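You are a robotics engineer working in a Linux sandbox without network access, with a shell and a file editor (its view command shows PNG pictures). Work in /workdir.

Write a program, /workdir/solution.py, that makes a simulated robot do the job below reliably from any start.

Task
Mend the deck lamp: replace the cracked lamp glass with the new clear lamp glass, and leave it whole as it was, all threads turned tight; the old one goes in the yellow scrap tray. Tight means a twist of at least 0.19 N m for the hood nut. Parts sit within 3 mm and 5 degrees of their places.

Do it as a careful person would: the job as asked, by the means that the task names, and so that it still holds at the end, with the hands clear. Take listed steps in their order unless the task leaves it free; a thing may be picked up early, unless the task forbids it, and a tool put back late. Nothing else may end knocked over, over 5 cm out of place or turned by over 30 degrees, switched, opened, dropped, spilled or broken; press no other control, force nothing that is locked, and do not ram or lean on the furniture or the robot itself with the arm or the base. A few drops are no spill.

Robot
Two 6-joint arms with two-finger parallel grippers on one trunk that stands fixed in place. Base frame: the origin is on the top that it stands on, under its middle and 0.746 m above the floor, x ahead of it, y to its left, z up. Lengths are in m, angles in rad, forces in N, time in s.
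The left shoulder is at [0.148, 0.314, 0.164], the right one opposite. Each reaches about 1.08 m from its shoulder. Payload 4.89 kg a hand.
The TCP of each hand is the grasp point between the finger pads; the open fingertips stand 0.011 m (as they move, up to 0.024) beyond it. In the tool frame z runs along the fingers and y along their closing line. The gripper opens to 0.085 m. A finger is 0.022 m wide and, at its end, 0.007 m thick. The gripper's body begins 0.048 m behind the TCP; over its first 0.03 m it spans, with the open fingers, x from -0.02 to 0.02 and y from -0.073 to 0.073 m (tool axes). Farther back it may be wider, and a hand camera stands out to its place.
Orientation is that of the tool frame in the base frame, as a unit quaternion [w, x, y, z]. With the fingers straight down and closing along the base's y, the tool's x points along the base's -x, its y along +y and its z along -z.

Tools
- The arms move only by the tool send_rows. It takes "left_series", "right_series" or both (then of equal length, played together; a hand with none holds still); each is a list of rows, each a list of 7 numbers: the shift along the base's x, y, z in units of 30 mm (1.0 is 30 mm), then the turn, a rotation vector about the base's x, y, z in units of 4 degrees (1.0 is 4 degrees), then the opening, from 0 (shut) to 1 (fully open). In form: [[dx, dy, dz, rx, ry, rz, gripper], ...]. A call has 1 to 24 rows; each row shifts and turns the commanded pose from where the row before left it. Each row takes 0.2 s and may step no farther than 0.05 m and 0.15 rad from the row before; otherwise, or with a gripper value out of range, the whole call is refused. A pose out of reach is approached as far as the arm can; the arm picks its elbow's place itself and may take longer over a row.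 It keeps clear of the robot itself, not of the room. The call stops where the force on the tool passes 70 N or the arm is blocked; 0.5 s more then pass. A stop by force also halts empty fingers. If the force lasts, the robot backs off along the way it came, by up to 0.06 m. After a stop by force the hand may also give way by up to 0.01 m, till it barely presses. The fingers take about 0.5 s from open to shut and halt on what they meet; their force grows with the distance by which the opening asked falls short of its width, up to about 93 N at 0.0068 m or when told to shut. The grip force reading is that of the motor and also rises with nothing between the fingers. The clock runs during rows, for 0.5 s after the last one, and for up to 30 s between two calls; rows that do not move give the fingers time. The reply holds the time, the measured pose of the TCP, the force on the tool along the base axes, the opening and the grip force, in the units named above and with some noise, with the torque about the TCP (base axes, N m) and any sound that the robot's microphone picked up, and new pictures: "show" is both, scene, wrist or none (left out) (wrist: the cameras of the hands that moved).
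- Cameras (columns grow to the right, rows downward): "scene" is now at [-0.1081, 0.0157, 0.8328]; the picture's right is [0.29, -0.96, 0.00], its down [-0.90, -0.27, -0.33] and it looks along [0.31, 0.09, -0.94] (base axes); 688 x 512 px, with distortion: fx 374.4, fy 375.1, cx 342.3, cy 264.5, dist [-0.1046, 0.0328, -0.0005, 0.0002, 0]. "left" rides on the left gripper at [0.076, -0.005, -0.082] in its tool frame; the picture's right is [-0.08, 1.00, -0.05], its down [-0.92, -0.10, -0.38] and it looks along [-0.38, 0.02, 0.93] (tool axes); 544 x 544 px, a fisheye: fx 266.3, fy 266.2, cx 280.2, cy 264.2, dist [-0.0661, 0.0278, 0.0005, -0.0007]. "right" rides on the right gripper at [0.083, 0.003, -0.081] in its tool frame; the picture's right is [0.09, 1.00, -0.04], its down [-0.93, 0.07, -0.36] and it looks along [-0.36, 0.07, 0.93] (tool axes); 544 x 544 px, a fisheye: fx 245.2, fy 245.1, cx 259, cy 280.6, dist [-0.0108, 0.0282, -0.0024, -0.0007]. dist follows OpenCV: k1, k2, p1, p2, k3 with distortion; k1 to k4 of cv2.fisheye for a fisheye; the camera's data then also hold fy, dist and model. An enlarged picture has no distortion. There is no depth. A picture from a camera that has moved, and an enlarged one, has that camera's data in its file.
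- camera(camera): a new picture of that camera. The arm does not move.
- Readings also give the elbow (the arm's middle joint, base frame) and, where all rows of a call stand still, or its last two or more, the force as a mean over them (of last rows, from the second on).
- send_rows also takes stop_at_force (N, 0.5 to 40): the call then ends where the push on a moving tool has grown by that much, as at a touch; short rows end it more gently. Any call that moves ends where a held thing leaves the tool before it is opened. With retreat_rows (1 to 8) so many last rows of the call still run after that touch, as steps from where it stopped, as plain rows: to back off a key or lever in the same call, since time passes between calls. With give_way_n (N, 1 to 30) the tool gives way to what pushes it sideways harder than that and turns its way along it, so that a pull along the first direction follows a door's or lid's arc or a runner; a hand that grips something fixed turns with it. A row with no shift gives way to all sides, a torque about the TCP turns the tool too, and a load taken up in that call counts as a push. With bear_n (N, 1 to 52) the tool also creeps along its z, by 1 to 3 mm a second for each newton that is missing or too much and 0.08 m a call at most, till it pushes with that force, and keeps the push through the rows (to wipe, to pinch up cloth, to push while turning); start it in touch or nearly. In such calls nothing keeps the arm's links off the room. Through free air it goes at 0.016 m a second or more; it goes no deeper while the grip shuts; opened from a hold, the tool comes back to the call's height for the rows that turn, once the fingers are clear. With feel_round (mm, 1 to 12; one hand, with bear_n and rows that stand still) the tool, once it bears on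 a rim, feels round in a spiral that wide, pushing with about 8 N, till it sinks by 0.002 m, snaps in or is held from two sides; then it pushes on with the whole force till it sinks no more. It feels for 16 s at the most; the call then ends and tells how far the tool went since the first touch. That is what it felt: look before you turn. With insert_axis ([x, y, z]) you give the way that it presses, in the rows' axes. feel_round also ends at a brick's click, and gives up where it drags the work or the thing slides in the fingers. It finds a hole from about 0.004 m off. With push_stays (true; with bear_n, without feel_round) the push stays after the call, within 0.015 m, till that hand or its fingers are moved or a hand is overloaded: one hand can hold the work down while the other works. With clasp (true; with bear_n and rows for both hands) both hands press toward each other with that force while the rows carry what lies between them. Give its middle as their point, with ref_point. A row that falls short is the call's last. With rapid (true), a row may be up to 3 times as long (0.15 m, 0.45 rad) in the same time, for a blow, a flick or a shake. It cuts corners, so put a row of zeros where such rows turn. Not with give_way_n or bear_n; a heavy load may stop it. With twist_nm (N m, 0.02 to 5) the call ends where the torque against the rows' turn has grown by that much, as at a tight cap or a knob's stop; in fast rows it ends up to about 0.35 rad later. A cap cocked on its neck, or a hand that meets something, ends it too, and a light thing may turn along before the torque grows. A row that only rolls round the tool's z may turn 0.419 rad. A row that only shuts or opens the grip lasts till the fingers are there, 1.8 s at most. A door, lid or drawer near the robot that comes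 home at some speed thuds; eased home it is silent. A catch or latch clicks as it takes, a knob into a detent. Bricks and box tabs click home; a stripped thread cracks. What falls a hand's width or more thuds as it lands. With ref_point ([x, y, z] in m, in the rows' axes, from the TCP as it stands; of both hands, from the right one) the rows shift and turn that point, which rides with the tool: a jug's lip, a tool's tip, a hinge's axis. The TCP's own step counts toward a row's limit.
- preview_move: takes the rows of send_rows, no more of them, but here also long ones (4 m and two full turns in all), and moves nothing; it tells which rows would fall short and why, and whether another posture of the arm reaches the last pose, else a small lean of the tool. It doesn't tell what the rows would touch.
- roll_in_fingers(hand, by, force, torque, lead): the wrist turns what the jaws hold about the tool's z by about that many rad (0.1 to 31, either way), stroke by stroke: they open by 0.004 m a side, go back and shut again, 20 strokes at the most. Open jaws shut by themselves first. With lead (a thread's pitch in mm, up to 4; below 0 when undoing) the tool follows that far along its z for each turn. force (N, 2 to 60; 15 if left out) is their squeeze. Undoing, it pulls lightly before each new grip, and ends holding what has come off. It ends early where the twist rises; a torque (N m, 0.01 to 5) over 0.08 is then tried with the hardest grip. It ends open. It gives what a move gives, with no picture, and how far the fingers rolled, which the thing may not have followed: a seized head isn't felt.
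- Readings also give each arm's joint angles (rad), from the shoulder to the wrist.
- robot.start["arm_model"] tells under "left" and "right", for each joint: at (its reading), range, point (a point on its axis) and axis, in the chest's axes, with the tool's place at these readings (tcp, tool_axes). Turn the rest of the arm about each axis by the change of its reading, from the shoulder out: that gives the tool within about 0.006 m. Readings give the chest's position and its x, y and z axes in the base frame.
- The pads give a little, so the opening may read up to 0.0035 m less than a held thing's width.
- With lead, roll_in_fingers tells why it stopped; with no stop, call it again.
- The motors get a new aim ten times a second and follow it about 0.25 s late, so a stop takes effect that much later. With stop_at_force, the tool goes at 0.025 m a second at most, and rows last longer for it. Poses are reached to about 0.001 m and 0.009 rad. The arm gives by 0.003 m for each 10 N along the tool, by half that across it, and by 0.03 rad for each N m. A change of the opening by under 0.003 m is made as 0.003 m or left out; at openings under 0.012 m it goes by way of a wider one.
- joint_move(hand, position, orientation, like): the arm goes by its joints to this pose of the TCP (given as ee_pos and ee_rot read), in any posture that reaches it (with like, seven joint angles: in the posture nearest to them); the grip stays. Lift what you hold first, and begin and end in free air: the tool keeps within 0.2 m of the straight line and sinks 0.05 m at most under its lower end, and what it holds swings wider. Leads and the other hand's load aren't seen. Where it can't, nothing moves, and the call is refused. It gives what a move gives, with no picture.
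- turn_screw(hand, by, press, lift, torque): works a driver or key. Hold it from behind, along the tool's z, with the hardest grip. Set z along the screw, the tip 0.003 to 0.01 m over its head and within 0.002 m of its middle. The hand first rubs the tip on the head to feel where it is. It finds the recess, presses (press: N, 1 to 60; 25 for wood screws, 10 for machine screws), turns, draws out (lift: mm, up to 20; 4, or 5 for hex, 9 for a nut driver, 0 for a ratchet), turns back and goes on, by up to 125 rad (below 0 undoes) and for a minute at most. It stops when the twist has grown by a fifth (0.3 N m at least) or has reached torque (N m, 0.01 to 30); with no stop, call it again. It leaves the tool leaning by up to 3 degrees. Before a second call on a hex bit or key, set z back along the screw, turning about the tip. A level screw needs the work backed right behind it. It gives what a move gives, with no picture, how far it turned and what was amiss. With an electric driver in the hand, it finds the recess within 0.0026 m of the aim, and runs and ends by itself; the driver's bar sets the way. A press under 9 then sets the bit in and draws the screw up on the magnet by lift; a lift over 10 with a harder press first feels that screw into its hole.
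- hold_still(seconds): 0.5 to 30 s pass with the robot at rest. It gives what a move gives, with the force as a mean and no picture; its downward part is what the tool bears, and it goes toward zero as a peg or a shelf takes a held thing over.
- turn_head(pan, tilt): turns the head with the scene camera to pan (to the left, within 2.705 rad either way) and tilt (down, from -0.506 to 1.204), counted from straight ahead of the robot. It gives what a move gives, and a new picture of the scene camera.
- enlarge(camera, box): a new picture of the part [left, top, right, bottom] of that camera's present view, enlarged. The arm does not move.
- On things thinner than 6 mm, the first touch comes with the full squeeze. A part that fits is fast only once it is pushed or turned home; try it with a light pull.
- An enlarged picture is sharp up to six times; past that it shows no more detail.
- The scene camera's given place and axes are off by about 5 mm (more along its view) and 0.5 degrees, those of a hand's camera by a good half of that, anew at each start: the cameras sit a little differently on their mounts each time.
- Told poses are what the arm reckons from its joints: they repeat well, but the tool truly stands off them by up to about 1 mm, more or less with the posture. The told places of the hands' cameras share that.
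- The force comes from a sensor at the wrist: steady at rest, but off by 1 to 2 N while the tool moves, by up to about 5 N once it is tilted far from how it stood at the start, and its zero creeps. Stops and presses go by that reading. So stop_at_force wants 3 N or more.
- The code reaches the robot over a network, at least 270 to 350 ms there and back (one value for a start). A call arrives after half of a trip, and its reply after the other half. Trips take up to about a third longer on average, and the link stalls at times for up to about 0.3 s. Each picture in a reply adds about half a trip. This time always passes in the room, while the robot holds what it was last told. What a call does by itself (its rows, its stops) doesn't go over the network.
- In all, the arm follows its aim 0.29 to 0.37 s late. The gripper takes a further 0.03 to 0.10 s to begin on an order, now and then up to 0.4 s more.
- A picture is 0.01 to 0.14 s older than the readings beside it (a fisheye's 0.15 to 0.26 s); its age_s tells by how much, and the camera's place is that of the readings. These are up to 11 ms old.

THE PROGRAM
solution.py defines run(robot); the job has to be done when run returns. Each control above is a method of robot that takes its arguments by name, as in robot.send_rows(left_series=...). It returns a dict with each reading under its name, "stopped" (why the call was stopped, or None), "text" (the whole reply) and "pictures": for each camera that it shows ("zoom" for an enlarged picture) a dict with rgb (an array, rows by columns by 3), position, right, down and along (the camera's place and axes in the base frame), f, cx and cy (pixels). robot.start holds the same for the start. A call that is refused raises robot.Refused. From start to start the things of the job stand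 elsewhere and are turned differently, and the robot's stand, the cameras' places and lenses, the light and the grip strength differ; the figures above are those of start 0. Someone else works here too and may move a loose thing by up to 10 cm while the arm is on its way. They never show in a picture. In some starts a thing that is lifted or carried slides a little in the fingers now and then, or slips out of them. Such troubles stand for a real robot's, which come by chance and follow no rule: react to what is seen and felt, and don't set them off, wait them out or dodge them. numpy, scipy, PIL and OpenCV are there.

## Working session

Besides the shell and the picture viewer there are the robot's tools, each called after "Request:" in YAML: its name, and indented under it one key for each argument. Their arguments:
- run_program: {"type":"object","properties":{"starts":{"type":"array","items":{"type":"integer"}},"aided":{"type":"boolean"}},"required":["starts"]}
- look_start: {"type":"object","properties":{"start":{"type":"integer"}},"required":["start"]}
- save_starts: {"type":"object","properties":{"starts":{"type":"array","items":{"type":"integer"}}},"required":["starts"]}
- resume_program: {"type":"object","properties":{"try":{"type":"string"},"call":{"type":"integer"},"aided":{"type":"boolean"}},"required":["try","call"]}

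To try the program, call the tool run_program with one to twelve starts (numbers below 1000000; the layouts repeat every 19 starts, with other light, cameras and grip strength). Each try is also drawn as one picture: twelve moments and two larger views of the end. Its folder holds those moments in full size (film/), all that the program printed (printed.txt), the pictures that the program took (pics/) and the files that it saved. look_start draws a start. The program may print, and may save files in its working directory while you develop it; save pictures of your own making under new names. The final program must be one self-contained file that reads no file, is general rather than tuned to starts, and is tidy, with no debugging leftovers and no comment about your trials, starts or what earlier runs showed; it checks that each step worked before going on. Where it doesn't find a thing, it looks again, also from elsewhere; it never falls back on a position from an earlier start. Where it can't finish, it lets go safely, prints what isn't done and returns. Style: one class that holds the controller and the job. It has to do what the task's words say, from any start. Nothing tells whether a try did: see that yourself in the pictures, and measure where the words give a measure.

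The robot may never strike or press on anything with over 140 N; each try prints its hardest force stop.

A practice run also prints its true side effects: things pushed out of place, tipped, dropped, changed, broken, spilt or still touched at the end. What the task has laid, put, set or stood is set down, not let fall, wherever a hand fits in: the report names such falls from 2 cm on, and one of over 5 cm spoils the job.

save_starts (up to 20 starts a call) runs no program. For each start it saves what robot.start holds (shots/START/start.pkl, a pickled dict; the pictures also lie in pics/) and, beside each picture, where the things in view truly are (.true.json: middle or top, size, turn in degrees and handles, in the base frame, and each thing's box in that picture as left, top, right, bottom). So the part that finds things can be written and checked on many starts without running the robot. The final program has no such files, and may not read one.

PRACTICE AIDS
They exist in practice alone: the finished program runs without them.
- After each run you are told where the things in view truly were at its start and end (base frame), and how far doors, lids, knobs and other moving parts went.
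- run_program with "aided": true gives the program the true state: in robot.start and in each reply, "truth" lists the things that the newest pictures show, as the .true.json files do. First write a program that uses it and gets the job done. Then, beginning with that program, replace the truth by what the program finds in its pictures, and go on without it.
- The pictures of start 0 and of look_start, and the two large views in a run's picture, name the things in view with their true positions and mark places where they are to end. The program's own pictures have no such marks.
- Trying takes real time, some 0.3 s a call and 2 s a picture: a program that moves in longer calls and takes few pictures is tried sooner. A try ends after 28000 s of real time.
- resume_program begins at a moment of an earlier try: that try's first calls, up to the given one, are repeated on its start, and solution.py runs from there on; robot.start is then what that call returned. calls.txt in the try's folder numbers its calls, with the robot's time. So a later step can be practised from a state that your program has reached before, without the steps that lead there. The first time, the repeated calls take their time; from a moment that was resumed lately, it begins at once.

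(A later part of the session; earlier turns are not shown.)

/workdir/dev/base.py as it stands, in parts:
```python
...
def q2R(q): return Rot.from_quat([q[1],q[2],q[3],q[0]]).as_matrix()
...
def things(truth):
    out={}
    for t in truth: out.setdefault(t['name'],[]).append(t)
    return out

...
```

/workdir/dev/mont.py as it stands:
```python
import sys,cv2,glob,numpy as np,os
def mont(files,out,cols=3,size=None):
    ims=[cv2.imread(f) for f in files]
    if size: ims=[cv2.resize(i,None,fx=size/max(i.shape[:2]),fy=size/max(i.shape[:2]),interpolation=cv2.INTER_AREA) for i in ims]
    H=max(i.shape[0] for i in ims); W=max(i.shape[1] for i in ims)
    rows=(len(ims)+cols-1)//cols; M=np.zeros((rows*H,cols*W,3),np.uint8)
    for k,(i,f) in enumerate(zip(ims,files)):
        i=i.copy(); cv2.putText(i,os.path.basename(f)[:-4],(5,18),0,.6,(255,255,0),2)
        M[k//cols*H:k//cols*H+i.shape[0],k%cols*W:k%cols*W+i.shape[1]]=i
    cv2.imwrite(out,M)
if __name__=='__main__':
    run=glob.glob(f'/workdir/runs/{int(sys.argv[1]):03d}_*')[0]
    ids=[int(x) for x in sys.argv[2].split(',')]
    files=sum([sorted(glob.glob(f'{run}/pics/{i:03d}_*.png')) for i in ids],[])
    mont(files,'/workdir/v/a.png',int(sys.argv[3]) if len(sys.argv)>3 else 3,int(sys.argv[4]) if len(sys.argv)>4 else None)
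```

```bash
cd /workdir; ls start0/pics runs/*/pics | head -150; python3 - <<'E'
import json,glob,pickle,numpy as np
np.set_printoptions(precision=3,suppress=True,linewidth=200)
for k in range(19):
    if k==9: continue
    T={}
    for c in ('scene','left','right'):
        for t in json.load(open(f'shots/{k}/pics/000_{c}.true.json'))['things']:
            T[(t['name'],tuple(t.get('centre',t.get('top'))))]=t
    s=pickle.load(open(f'shots/{k}/start.pkl','rb'))
    print(k,'L',s['left_ee_pos'],'R',s['right_ee_pos'],s['head pan, tilt'])
    for (n,c),t in T.items(): print('    ',n,c,t['size'],t['yaw'],t.get('foot_top_z',''))
E
```

```text
runs/002_start11/pics:
000_left.json
000_left.png
000_right.json
000_right.png
000_scene.json
000_scene.png
001_zoom.json
001_zoom.png
002_zoom.json
002_zoom.png
003_zoom.json
003_zoom.png
004_zoom.json
004_zoom.png
005_zoom.json
005_zoom.png
006_zoom.json
006_zoom.png
007_zoom.json
007_zoom.png

runs/004_start4/pics:
000_left.json
000_left.png
000_right.json
000_right.png
000_scene.json
000_scene.png
008_right.json
008_right.png
012_right.json
012_right.png
013_scene.json
013_scene.png
014_zoom.json
014_zoom.png
016_right.json
016_right.png
017_scene.json
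017_scene.png
018_zoom.json
018_zoom.png
019_left.json
019_left.png
021_right.json
021_right.png
023_scene.json
023_scene.png
024_zoom.json
024_zoom.png
025_zoom.json
025_zoom.png
026_zoom.json
026_zoom.png
030_right.json
030_right.png
031_scene.json
031_scene.png
032_zoom.json
032_zoom.png

runs/005_start4/pics:
000_left.json
000_left.png
000_right.json
000_right.png
000_scene.json
000_scene.png
005_scene.json
005_scene.png
006_left.json
006_left.png
007_scene.json
007_scene.png
008_scene.json
008_scene.png
009_scene.json
009_scene.png
010_scene.json
010_scene.png
014_right.json
014_right.png
015_zoom.json
015_zoom.png
018_right.json
018_right.png
019_zoom.json
019_zoom.png
022_right.json
022_right.png
023_zoom.json
023_zoom.png
024_scene.json
024_scene.png
027_right.json
027_right.png
028_zoom.json
028_zoom.png
029_scene.json
029_scene.png
032_right.json
032_right.png
033_zoom.json
033_zoom.png
034_scene.json
034_scene.png
037_right.json
037_right.png
038_zoom.json
038_zoom.png
039_scene.json
039_scene.png
042_right.json
042_right.png
043_zoom.json
043_zoom.png
044_scene.json
044_scene.png
047_right.json
047_right.png
048_zoom.json
048_zoom.png
049_scene.json
049_scene.png
052_right.json
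052_right.png
053_zoom.json
053_zoom.png
054_scene.json
054_scene.png
057_right.json
057_right.png
058_zoom.json
058_zoom.png
059_scene.json
059_scene.png

runs/006_start4/pics:
024_right.json
024_right.png
028_right.json
028_right.png
031_right.json
031_right.png
035_right.json
035_right.png
038_right.json
038_right.png
042_right.json
0 L [0.3851, 0.5163, 0.3621] R [0.5134, -0.2819, 0.2725] [0.293, 1.237]
     clear lamp glass (0.023, 0.291, 0.032) [0.053, 0.052, 0.076] -46.0 [-0.006, 0.07]
     lamp hood (0.023, 0.153, 0.136) [0.133, 0.074, 0.057] -83.0 [0.108, 0.164]
     hood nut (0.017, 0.207, 0.126) [0.025, 0.025, 0.013] -83.0 [0.12, 0.133]
     hood nut (0.03, 0.098, 0.126) [0.025, 0.025, 0.013] -83.0 [0.12, 0.133]
     cracked lamp glass (0.023, 0.153, 0.076) [0.053, 0.052, 0.076] -83.0 [0.038, 0.114]
     yellow scrap tray (0.171, -0.118, -0.002) [0.134, 0.154] -91.0 
     leaflet (0.356, 0.245, 0.119) [0.394, 0.181, 0.249] -85.0 [-0.006, 0.243]
1 L [0.2538, 0.2942, 0.4006] R [0.5132, -0.2821, 0.2714] [0.401, 1.251]
     clear lamp glass (0.157, 0.331, 0.039) [0.057, 0.056, 0.082] -136.0 [-0.002, 0.08]
     lamp hood (0.164, 0.126, 0.151) [0.143, 0.08, 0.061] -96.0 [0.12, 0.181]
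     hood nut (0.171, 0.185, 0.14) [0.027, 0.027, 0.014] -96.0 [0.133, 0.148]
     hood nut (0.157, 0.067, 0.14) [0.027, 0.027, 0.014] -96.0 [0.133, 0.148]
     cracked lamp glass (0.164, 0.126, 0.086) [0.057, 0.056, 0.082] -96.0 [0.045, 0.127]
     yellow scrap tray (0.168, -0.135, 0.002) [0.134, 0.155] -78.0 
     leaflet (0.491, 0.193, 0.133) [0.429, 0.197, 0.271] -100.0 [-0.002, 0.268]
     deck lamp (0.164, 0.126, 0.072) [0.154, 0.154, 0.149] -96.0 [-0.002, 0.147]
2 L [0.441, 0.6732, 0.3734] R [0.5604, 0.0261, 0.3227] [0.511, 1.054]
     clear lamp glass (0.262, 0.318, 0.037) [0.056, 0.054, 0.079] -65.0 [-0.002, 0.077]
     lamp hood (0.137, 0.129, 0.146) [0.139, 0.077, 0.059] -94.0 [0.116, 0.176]
     hood nut (0.142, 0.187, 0.136) [0.026, 0.026, 0.014] -94.0 [0.129, 0.143]
     hood nut (0.133, 0.072, 0.136) [0.026, 0.026, 0.014] -94.0 [0.129, 0.143]
     cracked lamp glass (0.137, 0.129, 0.083) [0.056, 0.054, 0.079] -94.0 [0.043, 0.123]
     yellow scrap tray (0.177, -0.057, 0.002) [0.142, 0.153] -97.0 
     leaflet (0.427, 0.07, 0.14) [0.451, 0.207, 0.285] -102.0 [-0.002, 0.283]
3 L [0.5805, 0.3779, 0.3358] R [0.5601, -0.0309, 0.3441] [-0.183, 1.251]
     clear lamp glass (0.142, 0.208, 0.04) [0.058, 0.057, 0.083] -124.0 [-0.002, 0.082]
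     lamp hood (0.137, 0.054, 0.154) [0.146, 0.081, 0.062] -91.0 [0.123, 0.185]
     hood nut (0.138, 0.115, 0.143) [0.027, 0.027, 0.015] -91.0 [0.136, 0.151]
     hood nut (0.137, -0.006, 0.143) [0.027, 0.027, 0.015] -91.0 [0.136, 0.151]
     cracked lamp glass (0.137, 0.054, 0.088) [0.058, 0.057, 0.083] -91.0 [0.046, 0.129]
     yellow scrap tray (0.095, -0.238, 0.003) [0.141, 0.163] -105.0 
     leaflet (0.476, 0.133, 0.123) [0.396, 0.182, 0.25] -91.0 [-0.002, 0.249]
4 L [0.5133, 0.2812, 0.3242] R [0.5604, 0.0288, 0.3242] [0.29, 1.189]
     clear lamp glass (0.187, 0.347, 0.041) [0.06, 0.059, 0.086] -91.0 [-0.002, 0.084]
     lamp hood (0.145, 0.147, 0.159) [0.151, 0.084, 0.065] -91.0 [0.127, 0.191]
     hood nut (0.146, 0.209, 0.148) [0.028, 0.028, 0.015] -91.0 [0.141, 0.156]
     hood nut (0.145, 0.085, 0.148) [0.028, 0.028, 0.015] -91.0 [0.141, 0.156]
     cracked lamp glass (0.145, 0.147, 0.091) [0.06, 0.059, 0.086] -91.0 [0.048, 0.134]
     yellow scrap tray (0.142, -0.143, 0.003) [0.13, 0.165] -91.0 
     leaflet (0.444, 0.144, 0.122) [0.392, 0.18, 0.247] -91.0 [-0.002, 0.246]
5 L [0.6087, 0.4261, 0.3752] R [0.4658, -0.0914, 0.3701] [0.11, 1.199]
     clear lamp glass (0.076, 0.186, 0.034) [0.055, 0.053, 0.078] -101.0 [-0.005, 0.073]
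     lamp hood (0.142, 0.046, 0.141) [0.137, 0.076, 0.059] -94.0 [0.112, 0.171]
     hood nut (0.147, 0.103, 0.131) [0.025, 0.025, 0.014] -94.0 [0.125, 0.138]
     hood nut (0.138, -0.011, 0.131) [0.025, 0.025, 0.014] -94.0 [0.125, 0.138]
     cracked lamp glass (0.142, 0.046, 0.079) [0.055, 0.053, 0.078] -94.0 [0.04, 0.118]
     yellow scrap tray (0.124, -0.188, -0.001) [0.137, 0.162] -88.0 
     leaflet (0.372, 0.068, 0.126) [0.415, 0.191, 0.262] -100.0 [-0.005, 0.257]
6 L [0.513, 0.2815, 0.3148] R [0.3832, 0.061, 0.3161] [0.33, 1.251]
     clear lamp glass (0.172, 0.339, 0.04) [0.06, 0.059, 0.086] -89.0 [-0.004, 0.083]
     lamp hood (0.134, 0.138, 0.158) [0.151, 0.084, 0.065] -89.0 [0.125, 0.19]
     hood nut (0.133, 0.201, 0.147) [0.028, 0.028, 0.015] -89.0 [0.139, 0.154]
     hood nut (0.135, 0.076, 0.147) [0.028, 0.028, 0.015] -89.0 [0.139, 0.154]
     cracked lamp glass (0.134, 0.138, 0.089) [0.06, 0.059, 0.086] -89.0 [0.046, 0.132]
     yellow scrap tray (0.138, -0.152, 0.0) [0.133, 0.168] -89.0 
     leaflet (0.433, 0.142, 0.13) [0.422, 0.194, 0.267] -89.0 [-0.004, 0.263]
     deck lamp (0.134, 0.138, 0.075) [0.162, 0.162, 0.157] -89.0 [-0.004, 0.153]
7 L [0.5699, 0.4629, 0.3676] R [0.513, -0.2819, 0.2724] [-0.431, 1.187]
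     clear lamp glass (0.075, 0.229, 0.033) [0.052, 0.051, 0.075] -85.0 [-0.004, 0.07]
     lamp hood (0.138, 0.04, 0.135) [0.13, 0.073, 0.056] -94.0 [0.107, 0.163]
     hood nut (0.142, 0.094, 0.125) [0.024, 0.024, 0.013] -94.0 [0.119, 0.132]
     hood nut (0.134, -0.014, 0.125) [0.024, 0.024, 0.013] -94.0 [0.119, 0.132]
     cracked lamp glass (0.138, 0.04, 0.076) [0.052, 0.051, 0.075] -94.0 [0.038, 0.113]
     yellow scrap tray (0.057, -0.234, -0.001) [0.125, 0.171] -96.0 
8 L [0.4613, 0.3197, 0.312] R [0.4714, -0.0515, 0.4024] [-0.105, 1.176]
     clear lamp glass (0.116, 0.224, 0.038) [0.057, 0.056, 0.082] -111.0 [-0.003, 0.079]
     lamp hood (0.139, 0.039, 0.15) [0.144, 0.08, 0.062] -95.0 [0.119, 0.181]
     hood nut (0.144, 0.099, 0.14) [0.027, 0.027, 0.014] -95.0 [0.133, 0.147]
     hood nut (0.134, -0.02, 0.14) [0.027, 0.027, 0.014] -95.0 [0.133, 0.147]
     cracked lamp glass (0.139, 0.039, 0.085) [0.057, 0.056, 0.082] -95.0 [0.044, 0.126]
     yellow scrap tray (0.08, -0.248, 0.001) [0.13, 0.169] -65.0 
     leaflet (0.468, 0.081, 0.12) [0.391, 0.179, 0.247] -86.0 [-0.003, 0.244]
10 L [0.5862, 0.2877, 0.3701] R [0.4627, -0.1055, 0.3877] [-0.141, 1.251]
     clear lamp glass (0.237, 0.158, 0.037) [0.053, 0.051, 0.075] -116.0 [-0.001, 0.074]
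     lamp hood (0.151, 0.033, 0.14) [0.132, 0.073, 0.056] -96.0 [0.111, 0.168]
     hood nut (0.156, 0.087, 0.13) [0.024, 0.024, 0.013] -96.0 [0.124, 0.137]
     hood nut (0.145, -0.022, 0.13) [0.024, 0.024, 0.013] -96.0 [0.124, 0.137]
     cracked lamp glass (0.151, 0.033, 0.08) [0.053, 0.051, 0.075] -96.0 [0.042, 0.118]
     yellow scrap tray (0.109, -0.202, 0.003) [0.138, 0.176] -128.0 
     leaflet (0.437, 0.025, 0.129) [0.411, 0.188, 0.259] -107.0 [-0.001, 0.259]
11 L [0.4874, 0.2779, 0.3635] R [0.5354, -0.168, 0.3137] [-0.003, 1.19]
     clear lamp glass (0.199, 0.217, 0.032) [0.058, 0.056, 0.082] -83.0 [-0.01, 0.073]
     lamp hood (0.15, 0.027, 0.144) [0.144, 0.08, 0.062] -93.0 [0.113, 0.175]
     hood nut (0.153, 0.087, 0.134) [0.027, 0.027, 0.014] -93.0 [0.127, 0.141]
     hood nut (0.147, -0.033, 0.134) [0.027, 0.027, 0.014] -93.0 [0.127, 0.141]
     cracked lamp glass (0.15, 0.027, 0.079) [0.058, 0.056, 0.082] -93.0 [0.038, 0.12]
     yellow scrap tray (0.115, -0.228, -0.006) [0.13, 0.171] -118.0 
     leaflet (0.386, 0.059, 0.125) [0.425, 0.195, 0.269] -87.0 [-0.01, 0.259]
12 L [0.5131, 0.2818, 0.2724] R [0.3882, 0.0066, 0.3472] [0.101, 1.072]
     clear lamp glass (0.107, 0.297, 0.033) [0.053, 0.052, 0.075] -59.0 [-0.005, 0.071]
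     lamp hood (0.136, 0.151, 0.136) [0.132, 0.074, 0.057] -89.0 [0.108, 0.164]
     hood nut (0.135, 0.205, 0.127) [0.025, 0.025, 0.013] -89.0 [0.12, 0.133]
     hood nut (0.138, 0.096, 0.127) [0.025, 0.025, 0.013] -89.0 [0.12, 0.133]
     cracked lamp glass (0.136, 0.151, 0.076) [0.053, 0.052, 0.075] -89.0 [0.039, 0.114]
     yellow scrap tray (0.089, -0.147, -0.001) [0.141, 0.167] -83.0 
     leaflet (0.47, 0.209, 0.118) [0.39, 0.179, 0.247] -107.0 [-0.005, 0.242]
     deck lamp (0.136, 0.151, 0.064) [0.142, 0.142, 0.137] -89.0 [-0.005, 0.132]
13 L [0.2664, 0.2824, 0.3909] R [0.4679, 0.0817, 0.3132] [0.077, 1.066]
     clear lamp glass (0.186, 0.341, 0.036) [0.06, 0.058, 0.085] -92.0 [-0.007, 0.078]
     lamp hood (0.14, 0.142, 0.152) [0.149, 0.083, 0.064] -92.0 [0.12, 0.184]
     hood nut (0.142, 0.204, 0.141) [0.028, 0.028, 0.015] -92.0 [0.134, 0.149]
     hood nut (0.138, 0.081, 0.141) [0.028, 0.028, 0.015] -92.0 [0.134, 0.149]
     cracked lamp glass (0.14, 0.142, 0.085) [0.06, 0.058, 0.085] -92.0 [0.042, 0.127]
     yellow scrap tray (0.131, -0.147, -0.003) [0.133, 0.174] -92.0 
     leaflet (0.438, 0.133, 0.13) [0.435, 0.2, 0.275] -92.0 [-0.007, 0.268]
     deck lamp (0.14, 0.142, 0.07) [0.16, 0.16, 0.155] -92.0 [-0.007, 0.148]
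14 L [0.4354, 0.4787, 0.3096] R [0.3874, 0.0264, 0.3242] [0.442, 1.251]
     clear lamp glass (0.082, 0.29, 0.029) [0.053, 0.052, 0.076] -122.0 [-0.009, 0.067]
     lamp hood (0.14, 0.143, 0.133) [0.133, 0.074, 0.057] -90.0 [0.104, 0.162]
     hood nut (0.141, 0.198, 0.123) [0.025, 0.025, 0.013] -90.0 [0.117, 0.13]
     hood nut (0.14, 0.087, 0.123) [0.025, 0.025, 0.013] -90.0 [0.117, 0.13]
     cracked lamp glass (0.14, 0.143, 0.073) [0.053, 0.052, 0.076] -90.0 [0.035, 0.111]
     yellow scrap tray (0.166, -0.035, -0.005) [0.127, 0.174] -93.0 
     leaflet (0.425, 0.096, 0.114) [0.39, 0.179, 0.246] -72.0 [-0.009, 0.237]
     scrap tray (0.166, -0.035, 0.007) [0.133, 0.181, 0.032] -93.0 [-0.009, 0.023]
     deck lamp (0.14, 0.143, 0.06) [0.143, 0.143, 0.138] -90.0 [-0.009, 0.129]
15 L [0.3734, 0.202, 0.2722] R [0.5133, -0.2822, 0.2721] [0.302, 1.108]
     clear lamp glass (0.183, 0.341, 0.037) [0.054, 0.053, 0.078] -100.0 [-0.002, 0.076]
     lamp hood (0.108, 0.149, 0.144) [0.136, 0.076, 0.058] -92.0 [0.114, 0.173]
     hood nut (0.11, 0.205, 0.134) [0.025, 0.025, 0.014] -92.0 [0.127, 0.141]
     hood nut (0.107, 0.093, 0.134) [0.025, 0.025, 0.014] -92.0 [0.127, 0.141]
     cracked lamp glass (0.108, 0.149, 0.082) [0.054, 0.053, 0.078] -92.0 [0.043, 0.121]
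     yellow scrap tray (0.082, -0.152, 0.003) [0.139, 0.163] -79.0 
     leaflet (0.375, 0.19, 0.122) [0.391, 0.179, 0.247] -100.0 [-0.002, 0.246]
     deck lamp (0.108, 0.149, 0.069) [0.146, 0.146, 0.141] -92.0 [-0.002, 0.14]
16 L [0.3272, 0.2856, 0.1683] R [0.3271, -0.2858, 0.168] [0.396, 1.229]
     clear lamp glass (0.213, 0.354, 0.032) [0.056, 0.054, 0.079] -76.0 [-0.007, 0.072]
     lamp hood (0.091, 0.142, 0.141) [0.139, 0.077, 0.06] -90.0 [0.111, 0.17]
     hood nut (0.092, 0.199, 0.131) [0.026, 0.026, 0.014] -90.0 [0.124, 0.138]
     hood nut (0.091, 0.084, 0.131) [0.026, 0.026, 0.014] -90.0 [0.124, 0.138]
     cracked lamp glass (0.091, 0.14, 0.078) [0.056, 0.054, 0.079] -90.0 [0.038, 0.118]
     yellow scrap tray (0.184, -0.104, -0.003) [0.125, 0.177] -82.0 
     leaflet (0.39, 0.279, 0.119) [0.4, 0.183, 0.252] -99.0 [-0.007, 0.245]
     scrap tray (0.184, -0.104, 0.009) [0.131, 0.183, 0.032] -82.0 [-0.007, 0.025]
     deck lamp (0.091, 0.142, 0.065) [0.149, 0.149, 0.144] -90.0 [-0.007, 0.137]
17 L [0.2592, 0.3979, 0.3664] R [0.5604, 0.02, 0.3375] [0.115, 1.161]
     clear lamp glass (0.211, 0.318, 0.036) [0.06, 0.059, 0.086] -94.0 [-0.007, 0.079]
     lamp hood (0.156, 0.121, 0.154) [0.15, 0.084, 0.064] -94.0 [0.121, 0.186]
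     hood nut (0.161, 0.183, 0.143) [0.028, 0.028, 0.015] -94.0 [0.135, 0.15]
     hood nut (0.152, 0.059, 0.143) [0.028, 0.028, 0.015] -94.0 [0.135, 0.15]
     cracked lamp glass (0.156, 0.121, 0.086) [0.06, 0.059, 0.086] -94.0 [0.043, 0.128]
     yellow scrap tray (0.135, -0.168, -0.003) [0.14, 0.161] -94.0 
     leaflet (0.454, 0.099, 0.123) [0.411, 0.189, 0.26] -94.0 [-0.007, 0.253]
18 L [0.3022, 0.3662, 0.3757] R [0.3863, 0.0417, 0.4113] [-0.038, 1.223]
     clear lamp glass (0.196, 0.318, 0.038) [0.06, 0.059, 0.086] -94.0 [-0.005, 0.081]
     lamp hood (0.142, 0.121, 0.156) [0.15, 0.084, 0.064] -94.0 [0.124, 0.188]
     hood nut (0.147, 0.183, 0.145) [0.028, 0.028, 0.015] -94.0 [0.137, 0.152]
     hood nut (0.138, 0.059, 0.145) [0.028, 0.028, 0.015] -94.0 [0.137, 0.152]
     cracked lamp glass (0.142, 0.121, 0.088) [0.06, 0.059, 0.086] -94.0 [0.045, 0.131]
     yellow scrap tray (0.121, -0.168, 0.0) [0.143, 0.169] -94.0 
     leaflet (0.44, 0.1, 0.122) [0.402, 0.184, 0.254] -94.0 [-0.005, 0.249]
```

View /workdir/start0/pics/000_scene.png

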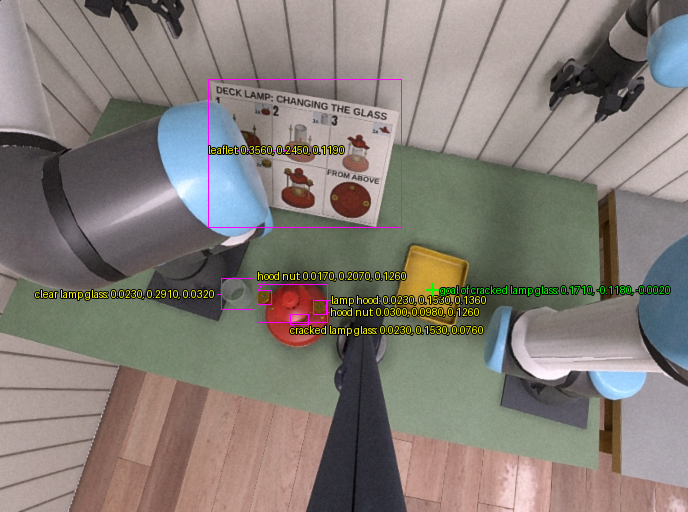

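```bash
cd /workdir; python3 dev/mont.py 5 10,14,15,18,19,24 3 560; ls runs/002_start11/pics runs/004_start4/pics | grep png | tr '\n' ' '; cp v/a.png v/b.png; python3 dev/mont.py 4 13,14,16,18,19,24 3 560
```

```text
000_left.png 000_right.png 000_scene.png 001_zoom.png 002_zoom.png 003_zoom.png 004_zoom.png 005_zoom.png 006_zoom.png 007_zoom.png 000_left.png 000_right.png 000_scene.png 008_right.png 012_right.png 013_scene.png 014_zoom.png 016_right.png 017_scene.png 018_zoom.png 019_left.png 021_right.png 023_scene.png 024_zoom.png 025_zoom.png 026_zoom.png 030_right.png 031_scene.png 032_zoom.png 
```

View /workdir/v/b.png

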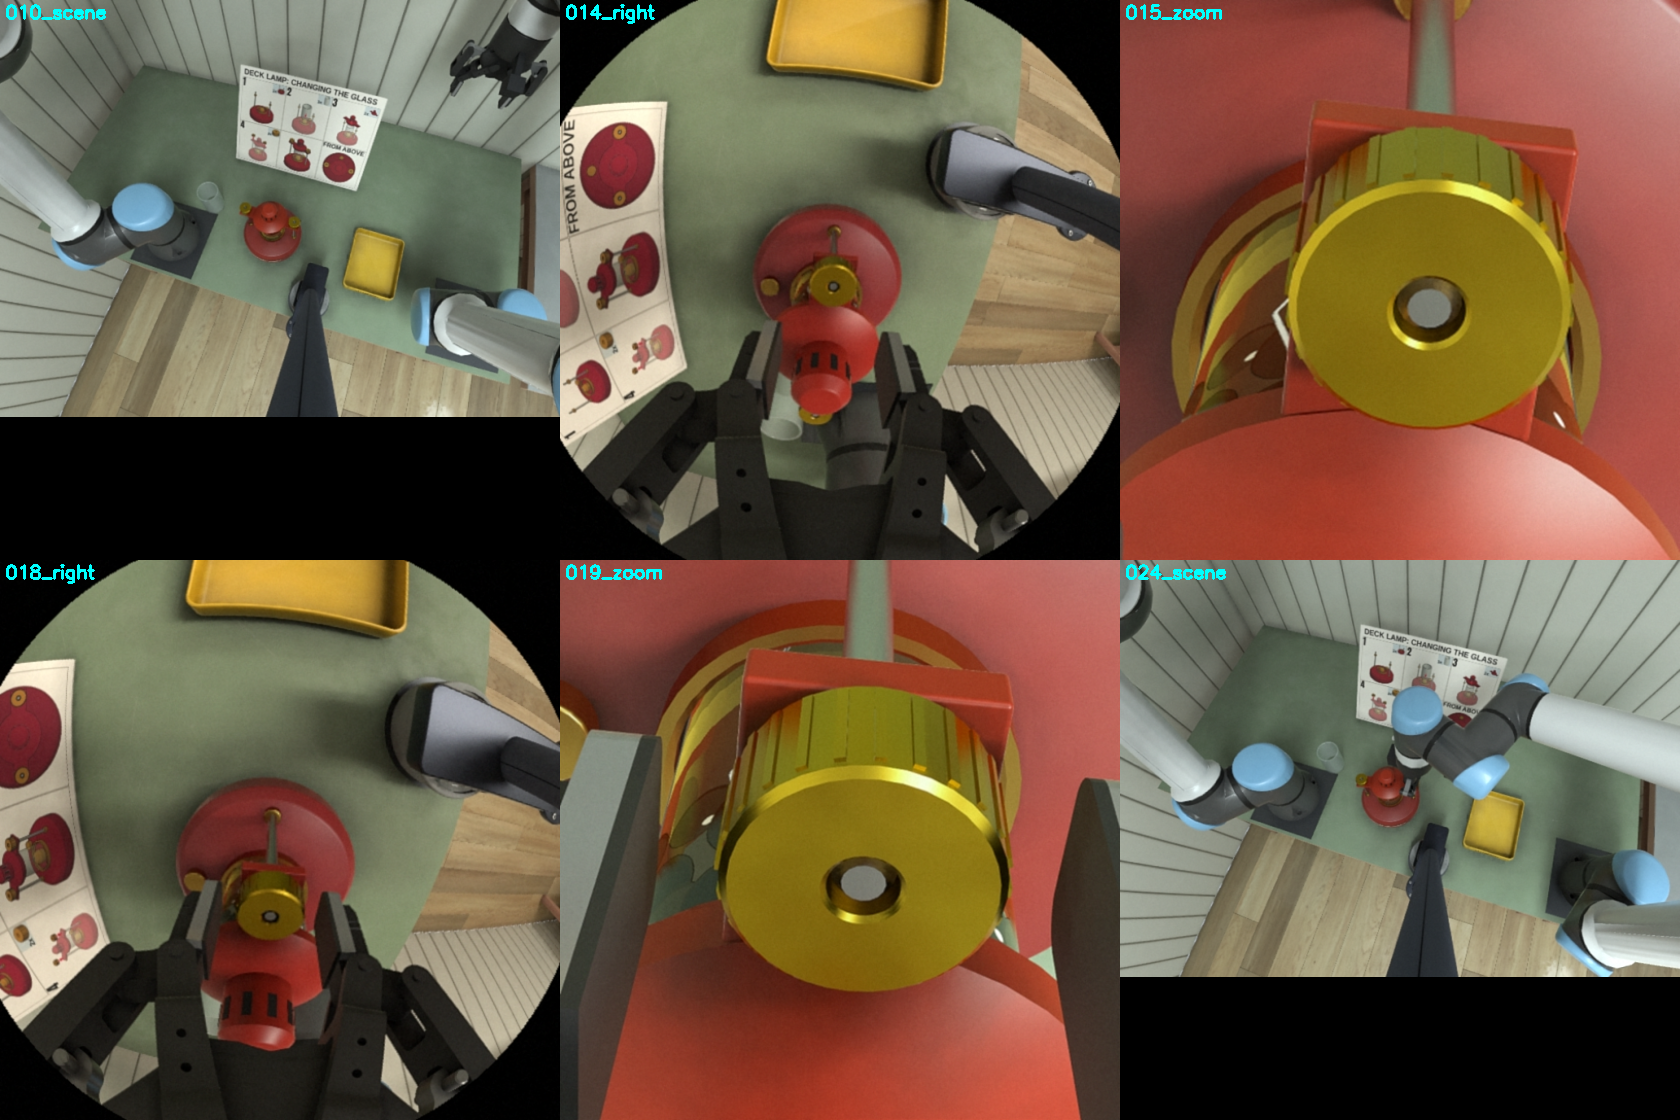

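View /workdir/v/a.png

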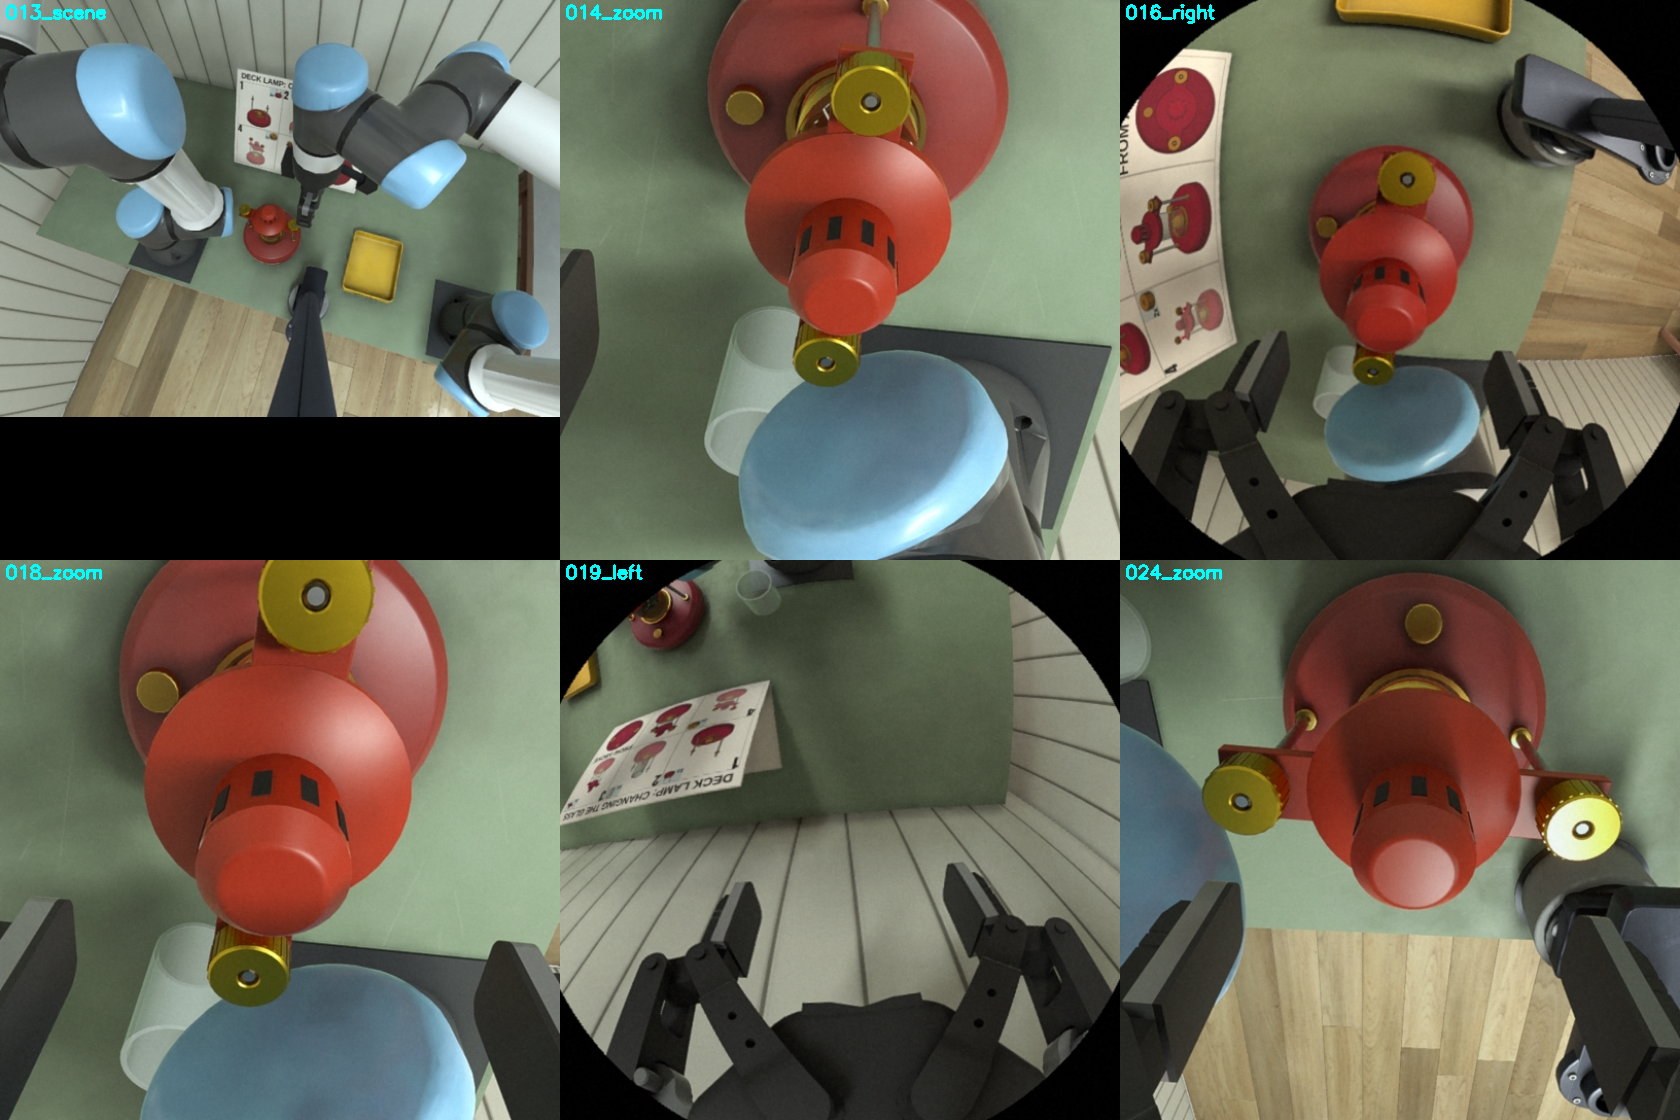

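```bash
mkdir -p /workdir/dev/src; cd /workdir/dev; cat > geo.py <<'E'
import numpy as np, cv2
from scipy.spatial.transform import Rotation as Rot
from scipy.spatial.distance import cdist
UP = np.array([0.0, 0.0, 1.0])
SIDE = {'left': -1.0, 'right': 1.0}
def unit(v): return v / np.linalg.norm(v, axis=-1, keepdims=True)
def dot(a, b): return (a * b).sum(-1)
def level(a): return np.stack([np.cos(a), np.sin(a), 0 * np.asarray(a, float)], -1)
def spin(v): return Rot.from_rotvec(v).as_matrix()
def down(yaw): return spin(yaw * UP) @ np.diag([-1.0, 1.0, -1.0])
def ext(w): return np.sqrt(.0575**2 - (w / 2 - .0055)**2) - .033
def shoulder(hand): return np.array([.06, -.42 * SIDE[hand], .164])

def posture(hand, p, R):
    s, z = SIDE[hand], R[..., 2]
    w = p - .242 * z - shoulder(hand)
    with np.errstate(invalid='ignore'):
        h = np.arctan2(w[..., 1], w[..., 0]) - s * np.arcsin(.134 / np.hypot(w[..., 0], w[..., 1]))
    u, n = level(h), s * level(h + np.pi / 2)
    pitch = np.arctan2(-dot(z, u), -z[..., 2])
    a = np.cos(pitch)[..., None] * u - np.sin(pitch)[..., None] * UP
    w = w - .1 * a
    roll = s * np.arctan2(dot(R[..., 0], np.cross(a, z)), -dot(R[..., 0], a))
    return np.stack([h, dot(w, u), w[..., 2], pitch, np.arccos(np.clip(dot(z, n), -1, 1)), roll], -1)

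def links(hand, c):
    s = SIDE[hand]
    h, r, t, pitch, bend, roll = (c[..., i, None] for i in range(6))
    u, n = level(h[..., 0]), s * level(h[..., 0] + np.pi / 2)
    with np.errstate(invalid='ignore'):
        fold = np.arccos((r * r + t * t - .425**2 - .392**2) / (2 * .425 * .392))
    lean = np.arctan2(r, t) - np.arctan2(.392 * np.sin(fold), .425 + .392 * np.cos(fold))
    B = shoulder(hand) + 0 * u
    E = B + .007 * n + .425 * (np.sin(lean) * u + np.cos(lean) * UP)
    W1 = B + .007 * n + r * u + t * UP
    a = np.cos(pitch) * u - np.sin(pitch) * UP
    W3 = W1 + .127 * n + .1 * a
    z = np.cos(bend) * n - np.sin(bend) * (np.sin(pitch) * u + np.cos(pitch) * UP)
    x = -np.cos(roll) * a + np.sin(s * roll) * np.cross(a, z)
    R = np.stack([x, np.cross(z, x), z], -1)
    joints = np.concatenate([h, lean, fold, lean + fold - pitch, bend, roll], -1)
    with np.errstate(invalid='ignore'):
        ok = ((joints > [-2.9, -1.6, .3, -1.1, .35, -3.0]) & (joints < [2.9, 1.9, 2.82, 4.7, 2.8, 3.0])).all(-1)
    return W3 + .242 * z, R, ok, (B, E, W1, W3, n, a, z), joints

def body(hand, c, width, load=()):
    p, R, ok, (B, E, W1, W3, n, a, z), _ = links(hand, c)
    rods = [(B - .1 * UP, B + .02 * UP, .065, 3), (B + .05 * n, B + .158 * n, .06, 3), (B + .138 * n, E + .131 * n, .053, 10),
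            (E + .013 * n, E + .133 * n, .058, 3), (E, W1, .043, 10), (W1 - .02 * n, W1 + .12 * n, .042, 4),
            (W3 - .11 * a, W3 - .04 * a, .042, 2), (W3 - .02 * z, W3 + .135 * z, .042, 5)]
    centres = [np.linspace(p0, p1, k, axis=-2) for p0, p1, _, k in rods]
    radii = [np.full(k, r) for _, _, r, k in rods]
    e, y = ext(width), width / 2
    tool = [(0, 0, -.07, .032), (.081, 0, -.104, .03), (.05, 0, -.12, .025), (-.045, 0, -.09, .02), (-.045, 0, -.12, .02)]
    for s in (-1, 1):
        tool += [(0, s * .05, -.072, .024), (0, s * (y / 2 + .035), -.048, .021), (0, s * (y + .016), -.022, .02)]
    for s in (-1, 1):
        tool += [(0, s * (y + .003), e - .027, .013), (0, s * (y + .001), e - .009, .012)]
    tool = np.array(tool + list(load))
    centres.append(p[..., None, :] + np.einsum('...ij,kj->...ki', R, tool[:, :3]))
    return np.concatenate(centres, -2), np.concatenate(radii + [tool[:, 3]]), ok
MAST = np.vstack([np.c_[np.linspace([-.015, 0, .1], [-.155, 0, .8], 24), np.full(24, .03)],
                  np.c_[np.linspace([-.12, 0, .085], [.04, 0, .085], 6), np.full(6, .038)], [[-.13, 0, .87, .09]]])
def gaps(hand, c, width, load, other, cyl, leaflet, table):
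    P, r, ok = body(hand, c, width, load)
    M, S = P.shape[:2]; F = P.reshape(-1, 3)
    cols = [(cdist(F, g[:, :3]) - g[:, 3]).min(1) for g in (other, MAST)]
    side = cdist(F[:, :2], cyl[:, :2]) - cyl[:, 2]; above = F[:, 2:] - cyl[:, 3]
    cols.append(np.hypot(np.maximum(side, 0), np.maximum(above, 0)) + np.minimum(np.maximum(side, above), 0))
    cols.append((F @ leaflet[:, :3].T - leaflet[:, 3]).max(1))
    cols += [F[:, 2] - table, .78 - F[:, 1]]
    D = np.column_stack(cols).reshape(M, S, -1) - r[:, None]
    own = np.full((M, S, 1), 1.0)
    own[:, 29:, 0] = (np.linalg.norm(P[:, 29:, None] - P[:, None, :16], axis=-1) - r[:16]).min(-1) - r[29:]
    own[:, 40:, 0] = np.minimum(own[:, 40:, 0], (np.linalg.norm(P[:, 40:, None] - P[:, None, 19:30], axis=-1) - r[19:30]).min(-1) - r[40:])
    D = np.concatenate([D, own], -1)
    D[:, :3] = 1
    D[~ok] = -1
    return D
def tent(c, yaw, W, z):
    f = level(yaw + np.pi / 2); s = level(yaw); d, h = .459 * W / 2, .633 * W
    N = np.array([s, -s, unit(f * h + UP * d), unit(-f * h + UP * d), UP])
    top = np.array([c[0], c[1], z + h])
    return np.c_[N, N @ top + [W / 2, W / 2, 0, 0, 0]]
E
cat > t_hold.py <<'E'
from geo import *
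import json,pickle,base
np.set_printoptions(precision=3,suppress=True,linewidth=200)
def layout(k):
    T={}
    for c in ('scene','left','right'):
        for t in json.load(open(f'../shots/{k}/pics/000_{c}.true.json'))['things']:
            T[(t['name'],tuple(t.get('centre',t.get('top'))))]=t
    return base.things(T.values()), pickle.load(open(f'../shots/{k}/start.pkl','rb'))
LEAF7=dict(centre=[.42,.1,0],size=[.43],yaw=-94)
for k in range(19):
    if k==9: continue
    T,s=layout(k); g=T['clear lamp glass'][0]; z=g['foot_top_z'][0]; hood=T['lamp hood'][0]; sc=hood['size'][0]/.151
    C=np.array(hood['centre']); nuts=np.array([[*n['centre'][:2],n['foot_top_z'][1]] for n in T['hood nut']])
    if k==0: C[:2]+=[.025,-.02]; nuts[:,:2]+=[.025,-.02]
    yaw=np.radians(hood['yaw']+90); lf=T.get('leaflet',[LEAF7])[0]
    leaf=tent(lf['centre'],np.radians(lf['yaw']),lf['size'][0],z)
    tr=T['yellow scrap tray'][0]
    zb=z+.04*sc
    cap=C+.052*sc*level(yaw)
    cyl=np.array([[*C[:2],.081*sc,zb],[*C[:2],.042*sc,z+.155*sc],[*C[:2],.021*sc,z+.193*sc],*[[*n[:2],.018*sc,n[2]] for n in nuts],[*cap[:2],.011,zb+.012],
       [*g['centre'][:2],.03*sc,z+.086*sc],[*tr['top'][:2],.11,z+.032],[0,0,.055,.03]])
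    # right arm working envelope
    poses=[(n+[0,0,dz],down(yaw+np.radians(a))) for n in nuts for a in (42,66,90,114,138) for dz in (.01,.06)]
    poses+=[(np.array([*C[:2],z+dz]),down(yaw+np.radians(a))) for dz in (.13,.19,.26) for a in (90,)]
    poses+=[(np.array([*C[:2],z+dz]),down(yaw+np.radians(a))) for dz in (.19,.26) for a in (180,)]
    cr=posture('right',np.array([p for p,R in poses]),np.array([R for p,R in poses]))
    P,r,ok=body('right',cr,.05); other=np.c_[P.reshape(-1,3),np.tile(r,len(P))]
    cand=[];ps=[];Rs=[]
    for az in range(0,360,10):
        for tilt in (30,40,50,60,70):
            for roll in (0,90,180,270):
                o=level(np.radians(az)); zt=-np.sin(np.radians(tilt))*o-np.cos(np.radians(tilt))*UP
                x=unit(UP-zt*zt[2]); R=np.c_[x,np.cross(zt,x),zt]@spin(np.radians(roll)*UP)
                ps.append(np.array([*C[:2],zb+.012])+.06*sc*o-zt*(ext(0)-.009)); Rs.append(R); cand.append((az,tilt,roll))
    c=posture('left',np.array(ps),np.array(Rs)); 
    good=links('left',c)[2]; c=c[good]; cand=[x for x,g_ in zip(cand,good) if g_]
    D=gaps('left',c,0,(),other,cyl,leaf,z); 
    D[:,-4:,2]=1; D[:,-4:,3:8]+=.02; D[:,:,2]+=.02;D[:,:,-3]+=.02
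    m=D.reshape(len(D),-1).min(1); 
    c0=posture('left',np.array(s['left_ee_pos']),base.q2R(s['left_ee_rot']))
    print(k,'ok',ok.all(),'start head',np.degrees(c0[0]).round(),'nut dir+90',(np.degrees(np.arctan2(*(nuts[nuts[:,1].argmax()]-shoulder('left'))[1::-1]))+90).round())
    for i in np.argsort(-m)[:4]:
        print('    ',cand[i],m[i].round(3),np.unravel_index(D[i].argmin(),D[i].shape),np.degrees(links('left',c[i])[4]).round())
E
python3 t_hold.py | sed 's/np.int64//g'
```

```text
0 ok True start head 40.0 nut dir+90 -4.0
     (180, 70, 270) 0.012 ((26), (0)) [-118.   22.  131.  101.  146.   58.]
     (150, 70, 90) 0.01 ((29), (0)) [-126.   25.  156.  165.  159. -163.]
     (170, 70, 270) 0.009 ((26), (0)) [-122.   20.  139.  113.  151.   49.]
     (170, 70, 90) 0.009 ((26), (0)) [-122.   20.  139.  113.  151. -131.]
1 ok True start head 2.0 nut dir+90 25.0
     (170, 60, 180) 0.025 ((52), (3)) [-98.  20. 157. 180. 150.  87.]
     (170, 50, 180) 0.021 ((29), (0)) [-93.  10. 158. 177. 139.  79.]
     (170, 60, 0) 0.019 ((41), (0)) [-98.  20. 157. 180. 150. -93.]
     (180, 60, 270) 0.019 ((29), (0)) [-98.  15. 149. 150. 149.  15.]
2 ok True start head 51.0 nut dir+90 19.0
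     (160, 60, 180) 0.022 ((33), (14)) [-103.   27.  161.  199.  149.   77.]
     (160, 60, 0) 0.021 ((41), (0)) [-103.   27.  161.  199.  149. -103.]
     (160, 60, 90) 0.016 ((44), (14)) [-103.   27.  161.  199.  149.  167.]
     (180, 70, 270) 0.015 ((48), (14)) [-106.   19.  143.  125.  155.   39.]
3 ok True start head 10.0 nut dir+90 14.0
     (30, 50, 180) 0.021 ((50), (7)) [ -18.    5.  137.  104.   55. -144.]
     (40, 60, 180) 0.02 ((45), (8)) [ -10.    6.  142.  100.   49. -150.]
     (40, 60, 270) 0.02 ((48), (0)) [-10.   6. 142. 100.  49. 120.]
     (20, 50, 180) 0.017 ((54), (7)) [ -23.   10.  130.   99.   59. -149.]
4 ok True start head -1.0 nut dir+90 22.0
     (170, 70, 90) 0.022 ((50), (2)) [-108.   20.  155.  154.  159. -158.]
     (170, 60, 180) 0.016 ((29), (0)) [-104.   14.  157.  164.  150.   98.]
     (170, 60, 0) 0.016 ((29), (0)) [-104.   14.  157.  164.  150.  -82.]
     (180, 70, 270) 0.015 ((48), (14)) [-106.   17.  146.  125.  155.   40.]
5 ok True start head 15.0 nut dir+90 15.0
     (150, 50, 270) 0.005 ((41), (14)) [-90.  25. 157. 213. 132. -41.]
     (60, 70, 90) 0.004 ((47), (5)) [  4.   6. 156. 104.  39. -63.]
     (50, 60, 180) 0.003 ((35), (11)) [  -6.    3.  149.  108.   44. -144.]
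     (50, 60, 90) 0.003 ((35), (11)) [ -6.   3. 149. 108.  44. -54.]
6 ok True start head -1.0 nut dir+90 18.0
     (170, 70, 90) 0.02 ((45), (14)) [-109.   19.  152.  147.  158. -154.]
     (170, 70, 270) 0.017 ((41), (14)) [-109.   19.  152.  147.  158.   26.]
     (180, 70, 270) 0.015 ((48), (14)) [-107.   18.  143.  121.  154.   42.]
     (160, 70, 0) 0.012 ((45), (14)) [-110.   33.  160.  193.  160.  -89.]
7 ok True start head 20.0 nut dir+90 14.0
     (50, 60, 180) 0.007 ((47), (5)) [  -8.    3.  150.  110.   43. -142.]
     (150, 50, 270) 0.005 ((48), (0)) [-91.  25. 156. 211. 132. -41.]
     (60, 70, 90) 0.005 ((47), (5)) [  2.   6. 156. 107.  37. -61.]
     (60, 70, 270) 0.005 ((50), (5)) [  2.   6. 156. 107.  37. 119.]
8 ok True start head 5.0 nut dir+90 15.0
     (20, 50, 180) 0.018 ((50), (7)) [ -25.   12.  129.  100.   57. -148.]
     (40, 60, 180) 0.017 ((47), (5)) [ -12.    8.  141.  102.   47. -147.]
     (30, 50, 180) 0.017 ((43), (0)) [ -20.    7.  136.  106.   54. -142.]
     (40, 60, 90) 0.015 ((45), (0)) [-12.   8. 141. 102.  47. -57.]
10 ok True start head 0.0 nut dir+90 16.0
     (140, 50, 180) 0.009 ((43), (0)) [-81.  31. 161. 235. 120.  29.]
     (150, 50, 270) 0.006 ((48), (0)) [-88.  25. 156. 213. 131. -44.]
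     (20, 50, 180) 0.006 ((45), (8)) [ -25.   13.  127.  100.   57. -147.]
     (10, 40, 180) 0.006 ((43), (0)) [ -32.   12.  124.  104.   65. -145.]
11 ok True start head -1.0 nut dir+90 16.0
     (140, 50, 180) 0.009 ((45), (1)) [-82.  33. 161. 235. 121.  30.]
     (140, 50, 270) 0.006 ((48), (0)) [-82.  33. 161. 235. 121. -60.]
     (150, 50, 270) 0.003 ((43), (1)) [-89.  26. 155. 213. 131. -43.]
     (140, 50, 90) 0.001 ((41), (1)) [-82.  33. 161. 235. 121. 120.]
12 ok True start head -1.0 nut dir+90 19.0
     (170, 70, 90) 0.019 ((29), (0)) [-108.   22.  155.  155.  158. -157.]
     (180, 70, 270) 0.015 ((48), (14)) [-106.   18.  146.  126.  154.   40.]
     (190, 70, 270) 0.013 ((26), (0)) [-103.   19.  138.  110.  150.   52.]
     (170, 70, 270) 0.012 ((41), (14)) [-108.   22.  155.  155.  158.   23.]
13 ok True start head -1.0 nut dir+90 21.0
     (170, 70, 90) 0.021 ((45), (14)) [-108.   21.  154.  153.  158. -157.]
     (180, 70, 270) 0.015 ((48), (14)) [-106.   18.  144.  125.  154.   41.]
     (170, 60, 0) 0.014 ((29), (0)) [-105.   15.  156.  163.  150.  -81.]
     (170, 60, 90) 0.014 ((29), (0)) [-105.   15.  156.  163.  150. -171.]
14 ok True start head 30.0 nut dir+90 20.0
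     (170, 70, 90) 0.021 ((44), (14)) [-107.   25.  154.  160.  159. -160.]
     (180, 70, 270) 0.015 ((48), (14)) [-105.   20.  146.  129.  155.   39.]
     (170, 60, 180) 0.011 ((29), (0)) [-103.   18.  157.  170.  150.   96.]
     (170, 60, 0) 0.011 ((29), (0)) [-103.   18.  157.  170.  150.  -84.]
15 ok True start head -14.0 nut dir+90 13.0
     (160, 70, 90) 0.018 ((44), (14)) [-116.   24.  158.  168.  159. -164.]
     (180, 70, 270) 0.017 ((29), (0)) [-111.   18.  141.  114.  151.   48.]
     (170, 70, 90) 0.016 ((45), (14)) [-114.   17.  150.  133.  156. -144.]
     (170, 70, 270) 0.016 ((48), (14)) [-114.   17.  150.  133.  156.   36.]
16 ok True start head 0.0 nut dir+90 8.0
     (180, 70, 270) 0.018 ((29), (0)) [-113.   19.  138.  110.  150.   52.]
     (160, 70, 90) 0.016 ((29), (0)) [-118.   22.  155.  155.  158. -157.]
     (170, 70, 90) 0.015 ((45), (14)) [-116.   18.  146.  126.  154. -139.]
     (170, 70, 270) 0.015 ((48), (14)) [-116.   18.  146.  126.  154.   41.]
17 ok True start head 35.0 nut dir+90 23.0
     (170, 60, 180) 0.026 ((52), (3)) [-100.   19.  155.  174.  150.   91.]
     (170, 60, 0) 0.022 ((41), (0)) [-100.   19.  155.  174.  150.  -89.]
     (30, 50, 180) 0.017 ((35), (11)) [  -6.    3.  139.   98.   63. -155.]
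     (180, 60, 270) 0.017 ((29), (0)) [-100.   15.  147.  146.  149.   19.]
18 ok True start head 20.0 nut dir+90 20.0
     (160, 60, 180) 0.026 ((54), (3)) [-103.   27.  161.  200.  149.   76.]
     (160, 60, 0) 0.024 ((41), (0)) [-103.   27.  161.  200.  149. -104.]
     (170, 60, 180) 0.021 ((29), (0)) [-103.   17.  154.  165.  150.   96.]
     (170, 60, 0) 0.02 ((41), (14)) [-103.   17.  154.  165.  150.  -84.]
```

Request:
save_starts:
  starts: [19,23,38,42,35,32]

```text
shots/19: start.pkl, pics/000_scene.true.json, pics/000_right.true.json, pics/000_left.true.json
shots/23: start.pkl, pics/000_scene.true.json, pics/000_right.true.json, pics/000_left.true.json
shots/38: start.pkl, pics/000_scene.true.json, pics/000_right.true.json, pics/000_left.true.json
shots/42: start.pkl, pics/000_scene.true.json, pics/000_right.true.json, pics/000_left.true.json
shots/35: start.pkl, pics/000_scene.true.json, pics/000_right.true.json, pics/000_left.true.json
shots/32: start.pkl, pics/000_scene.true.json, pics/000_right.true.json, pics/000_left.true.json
```

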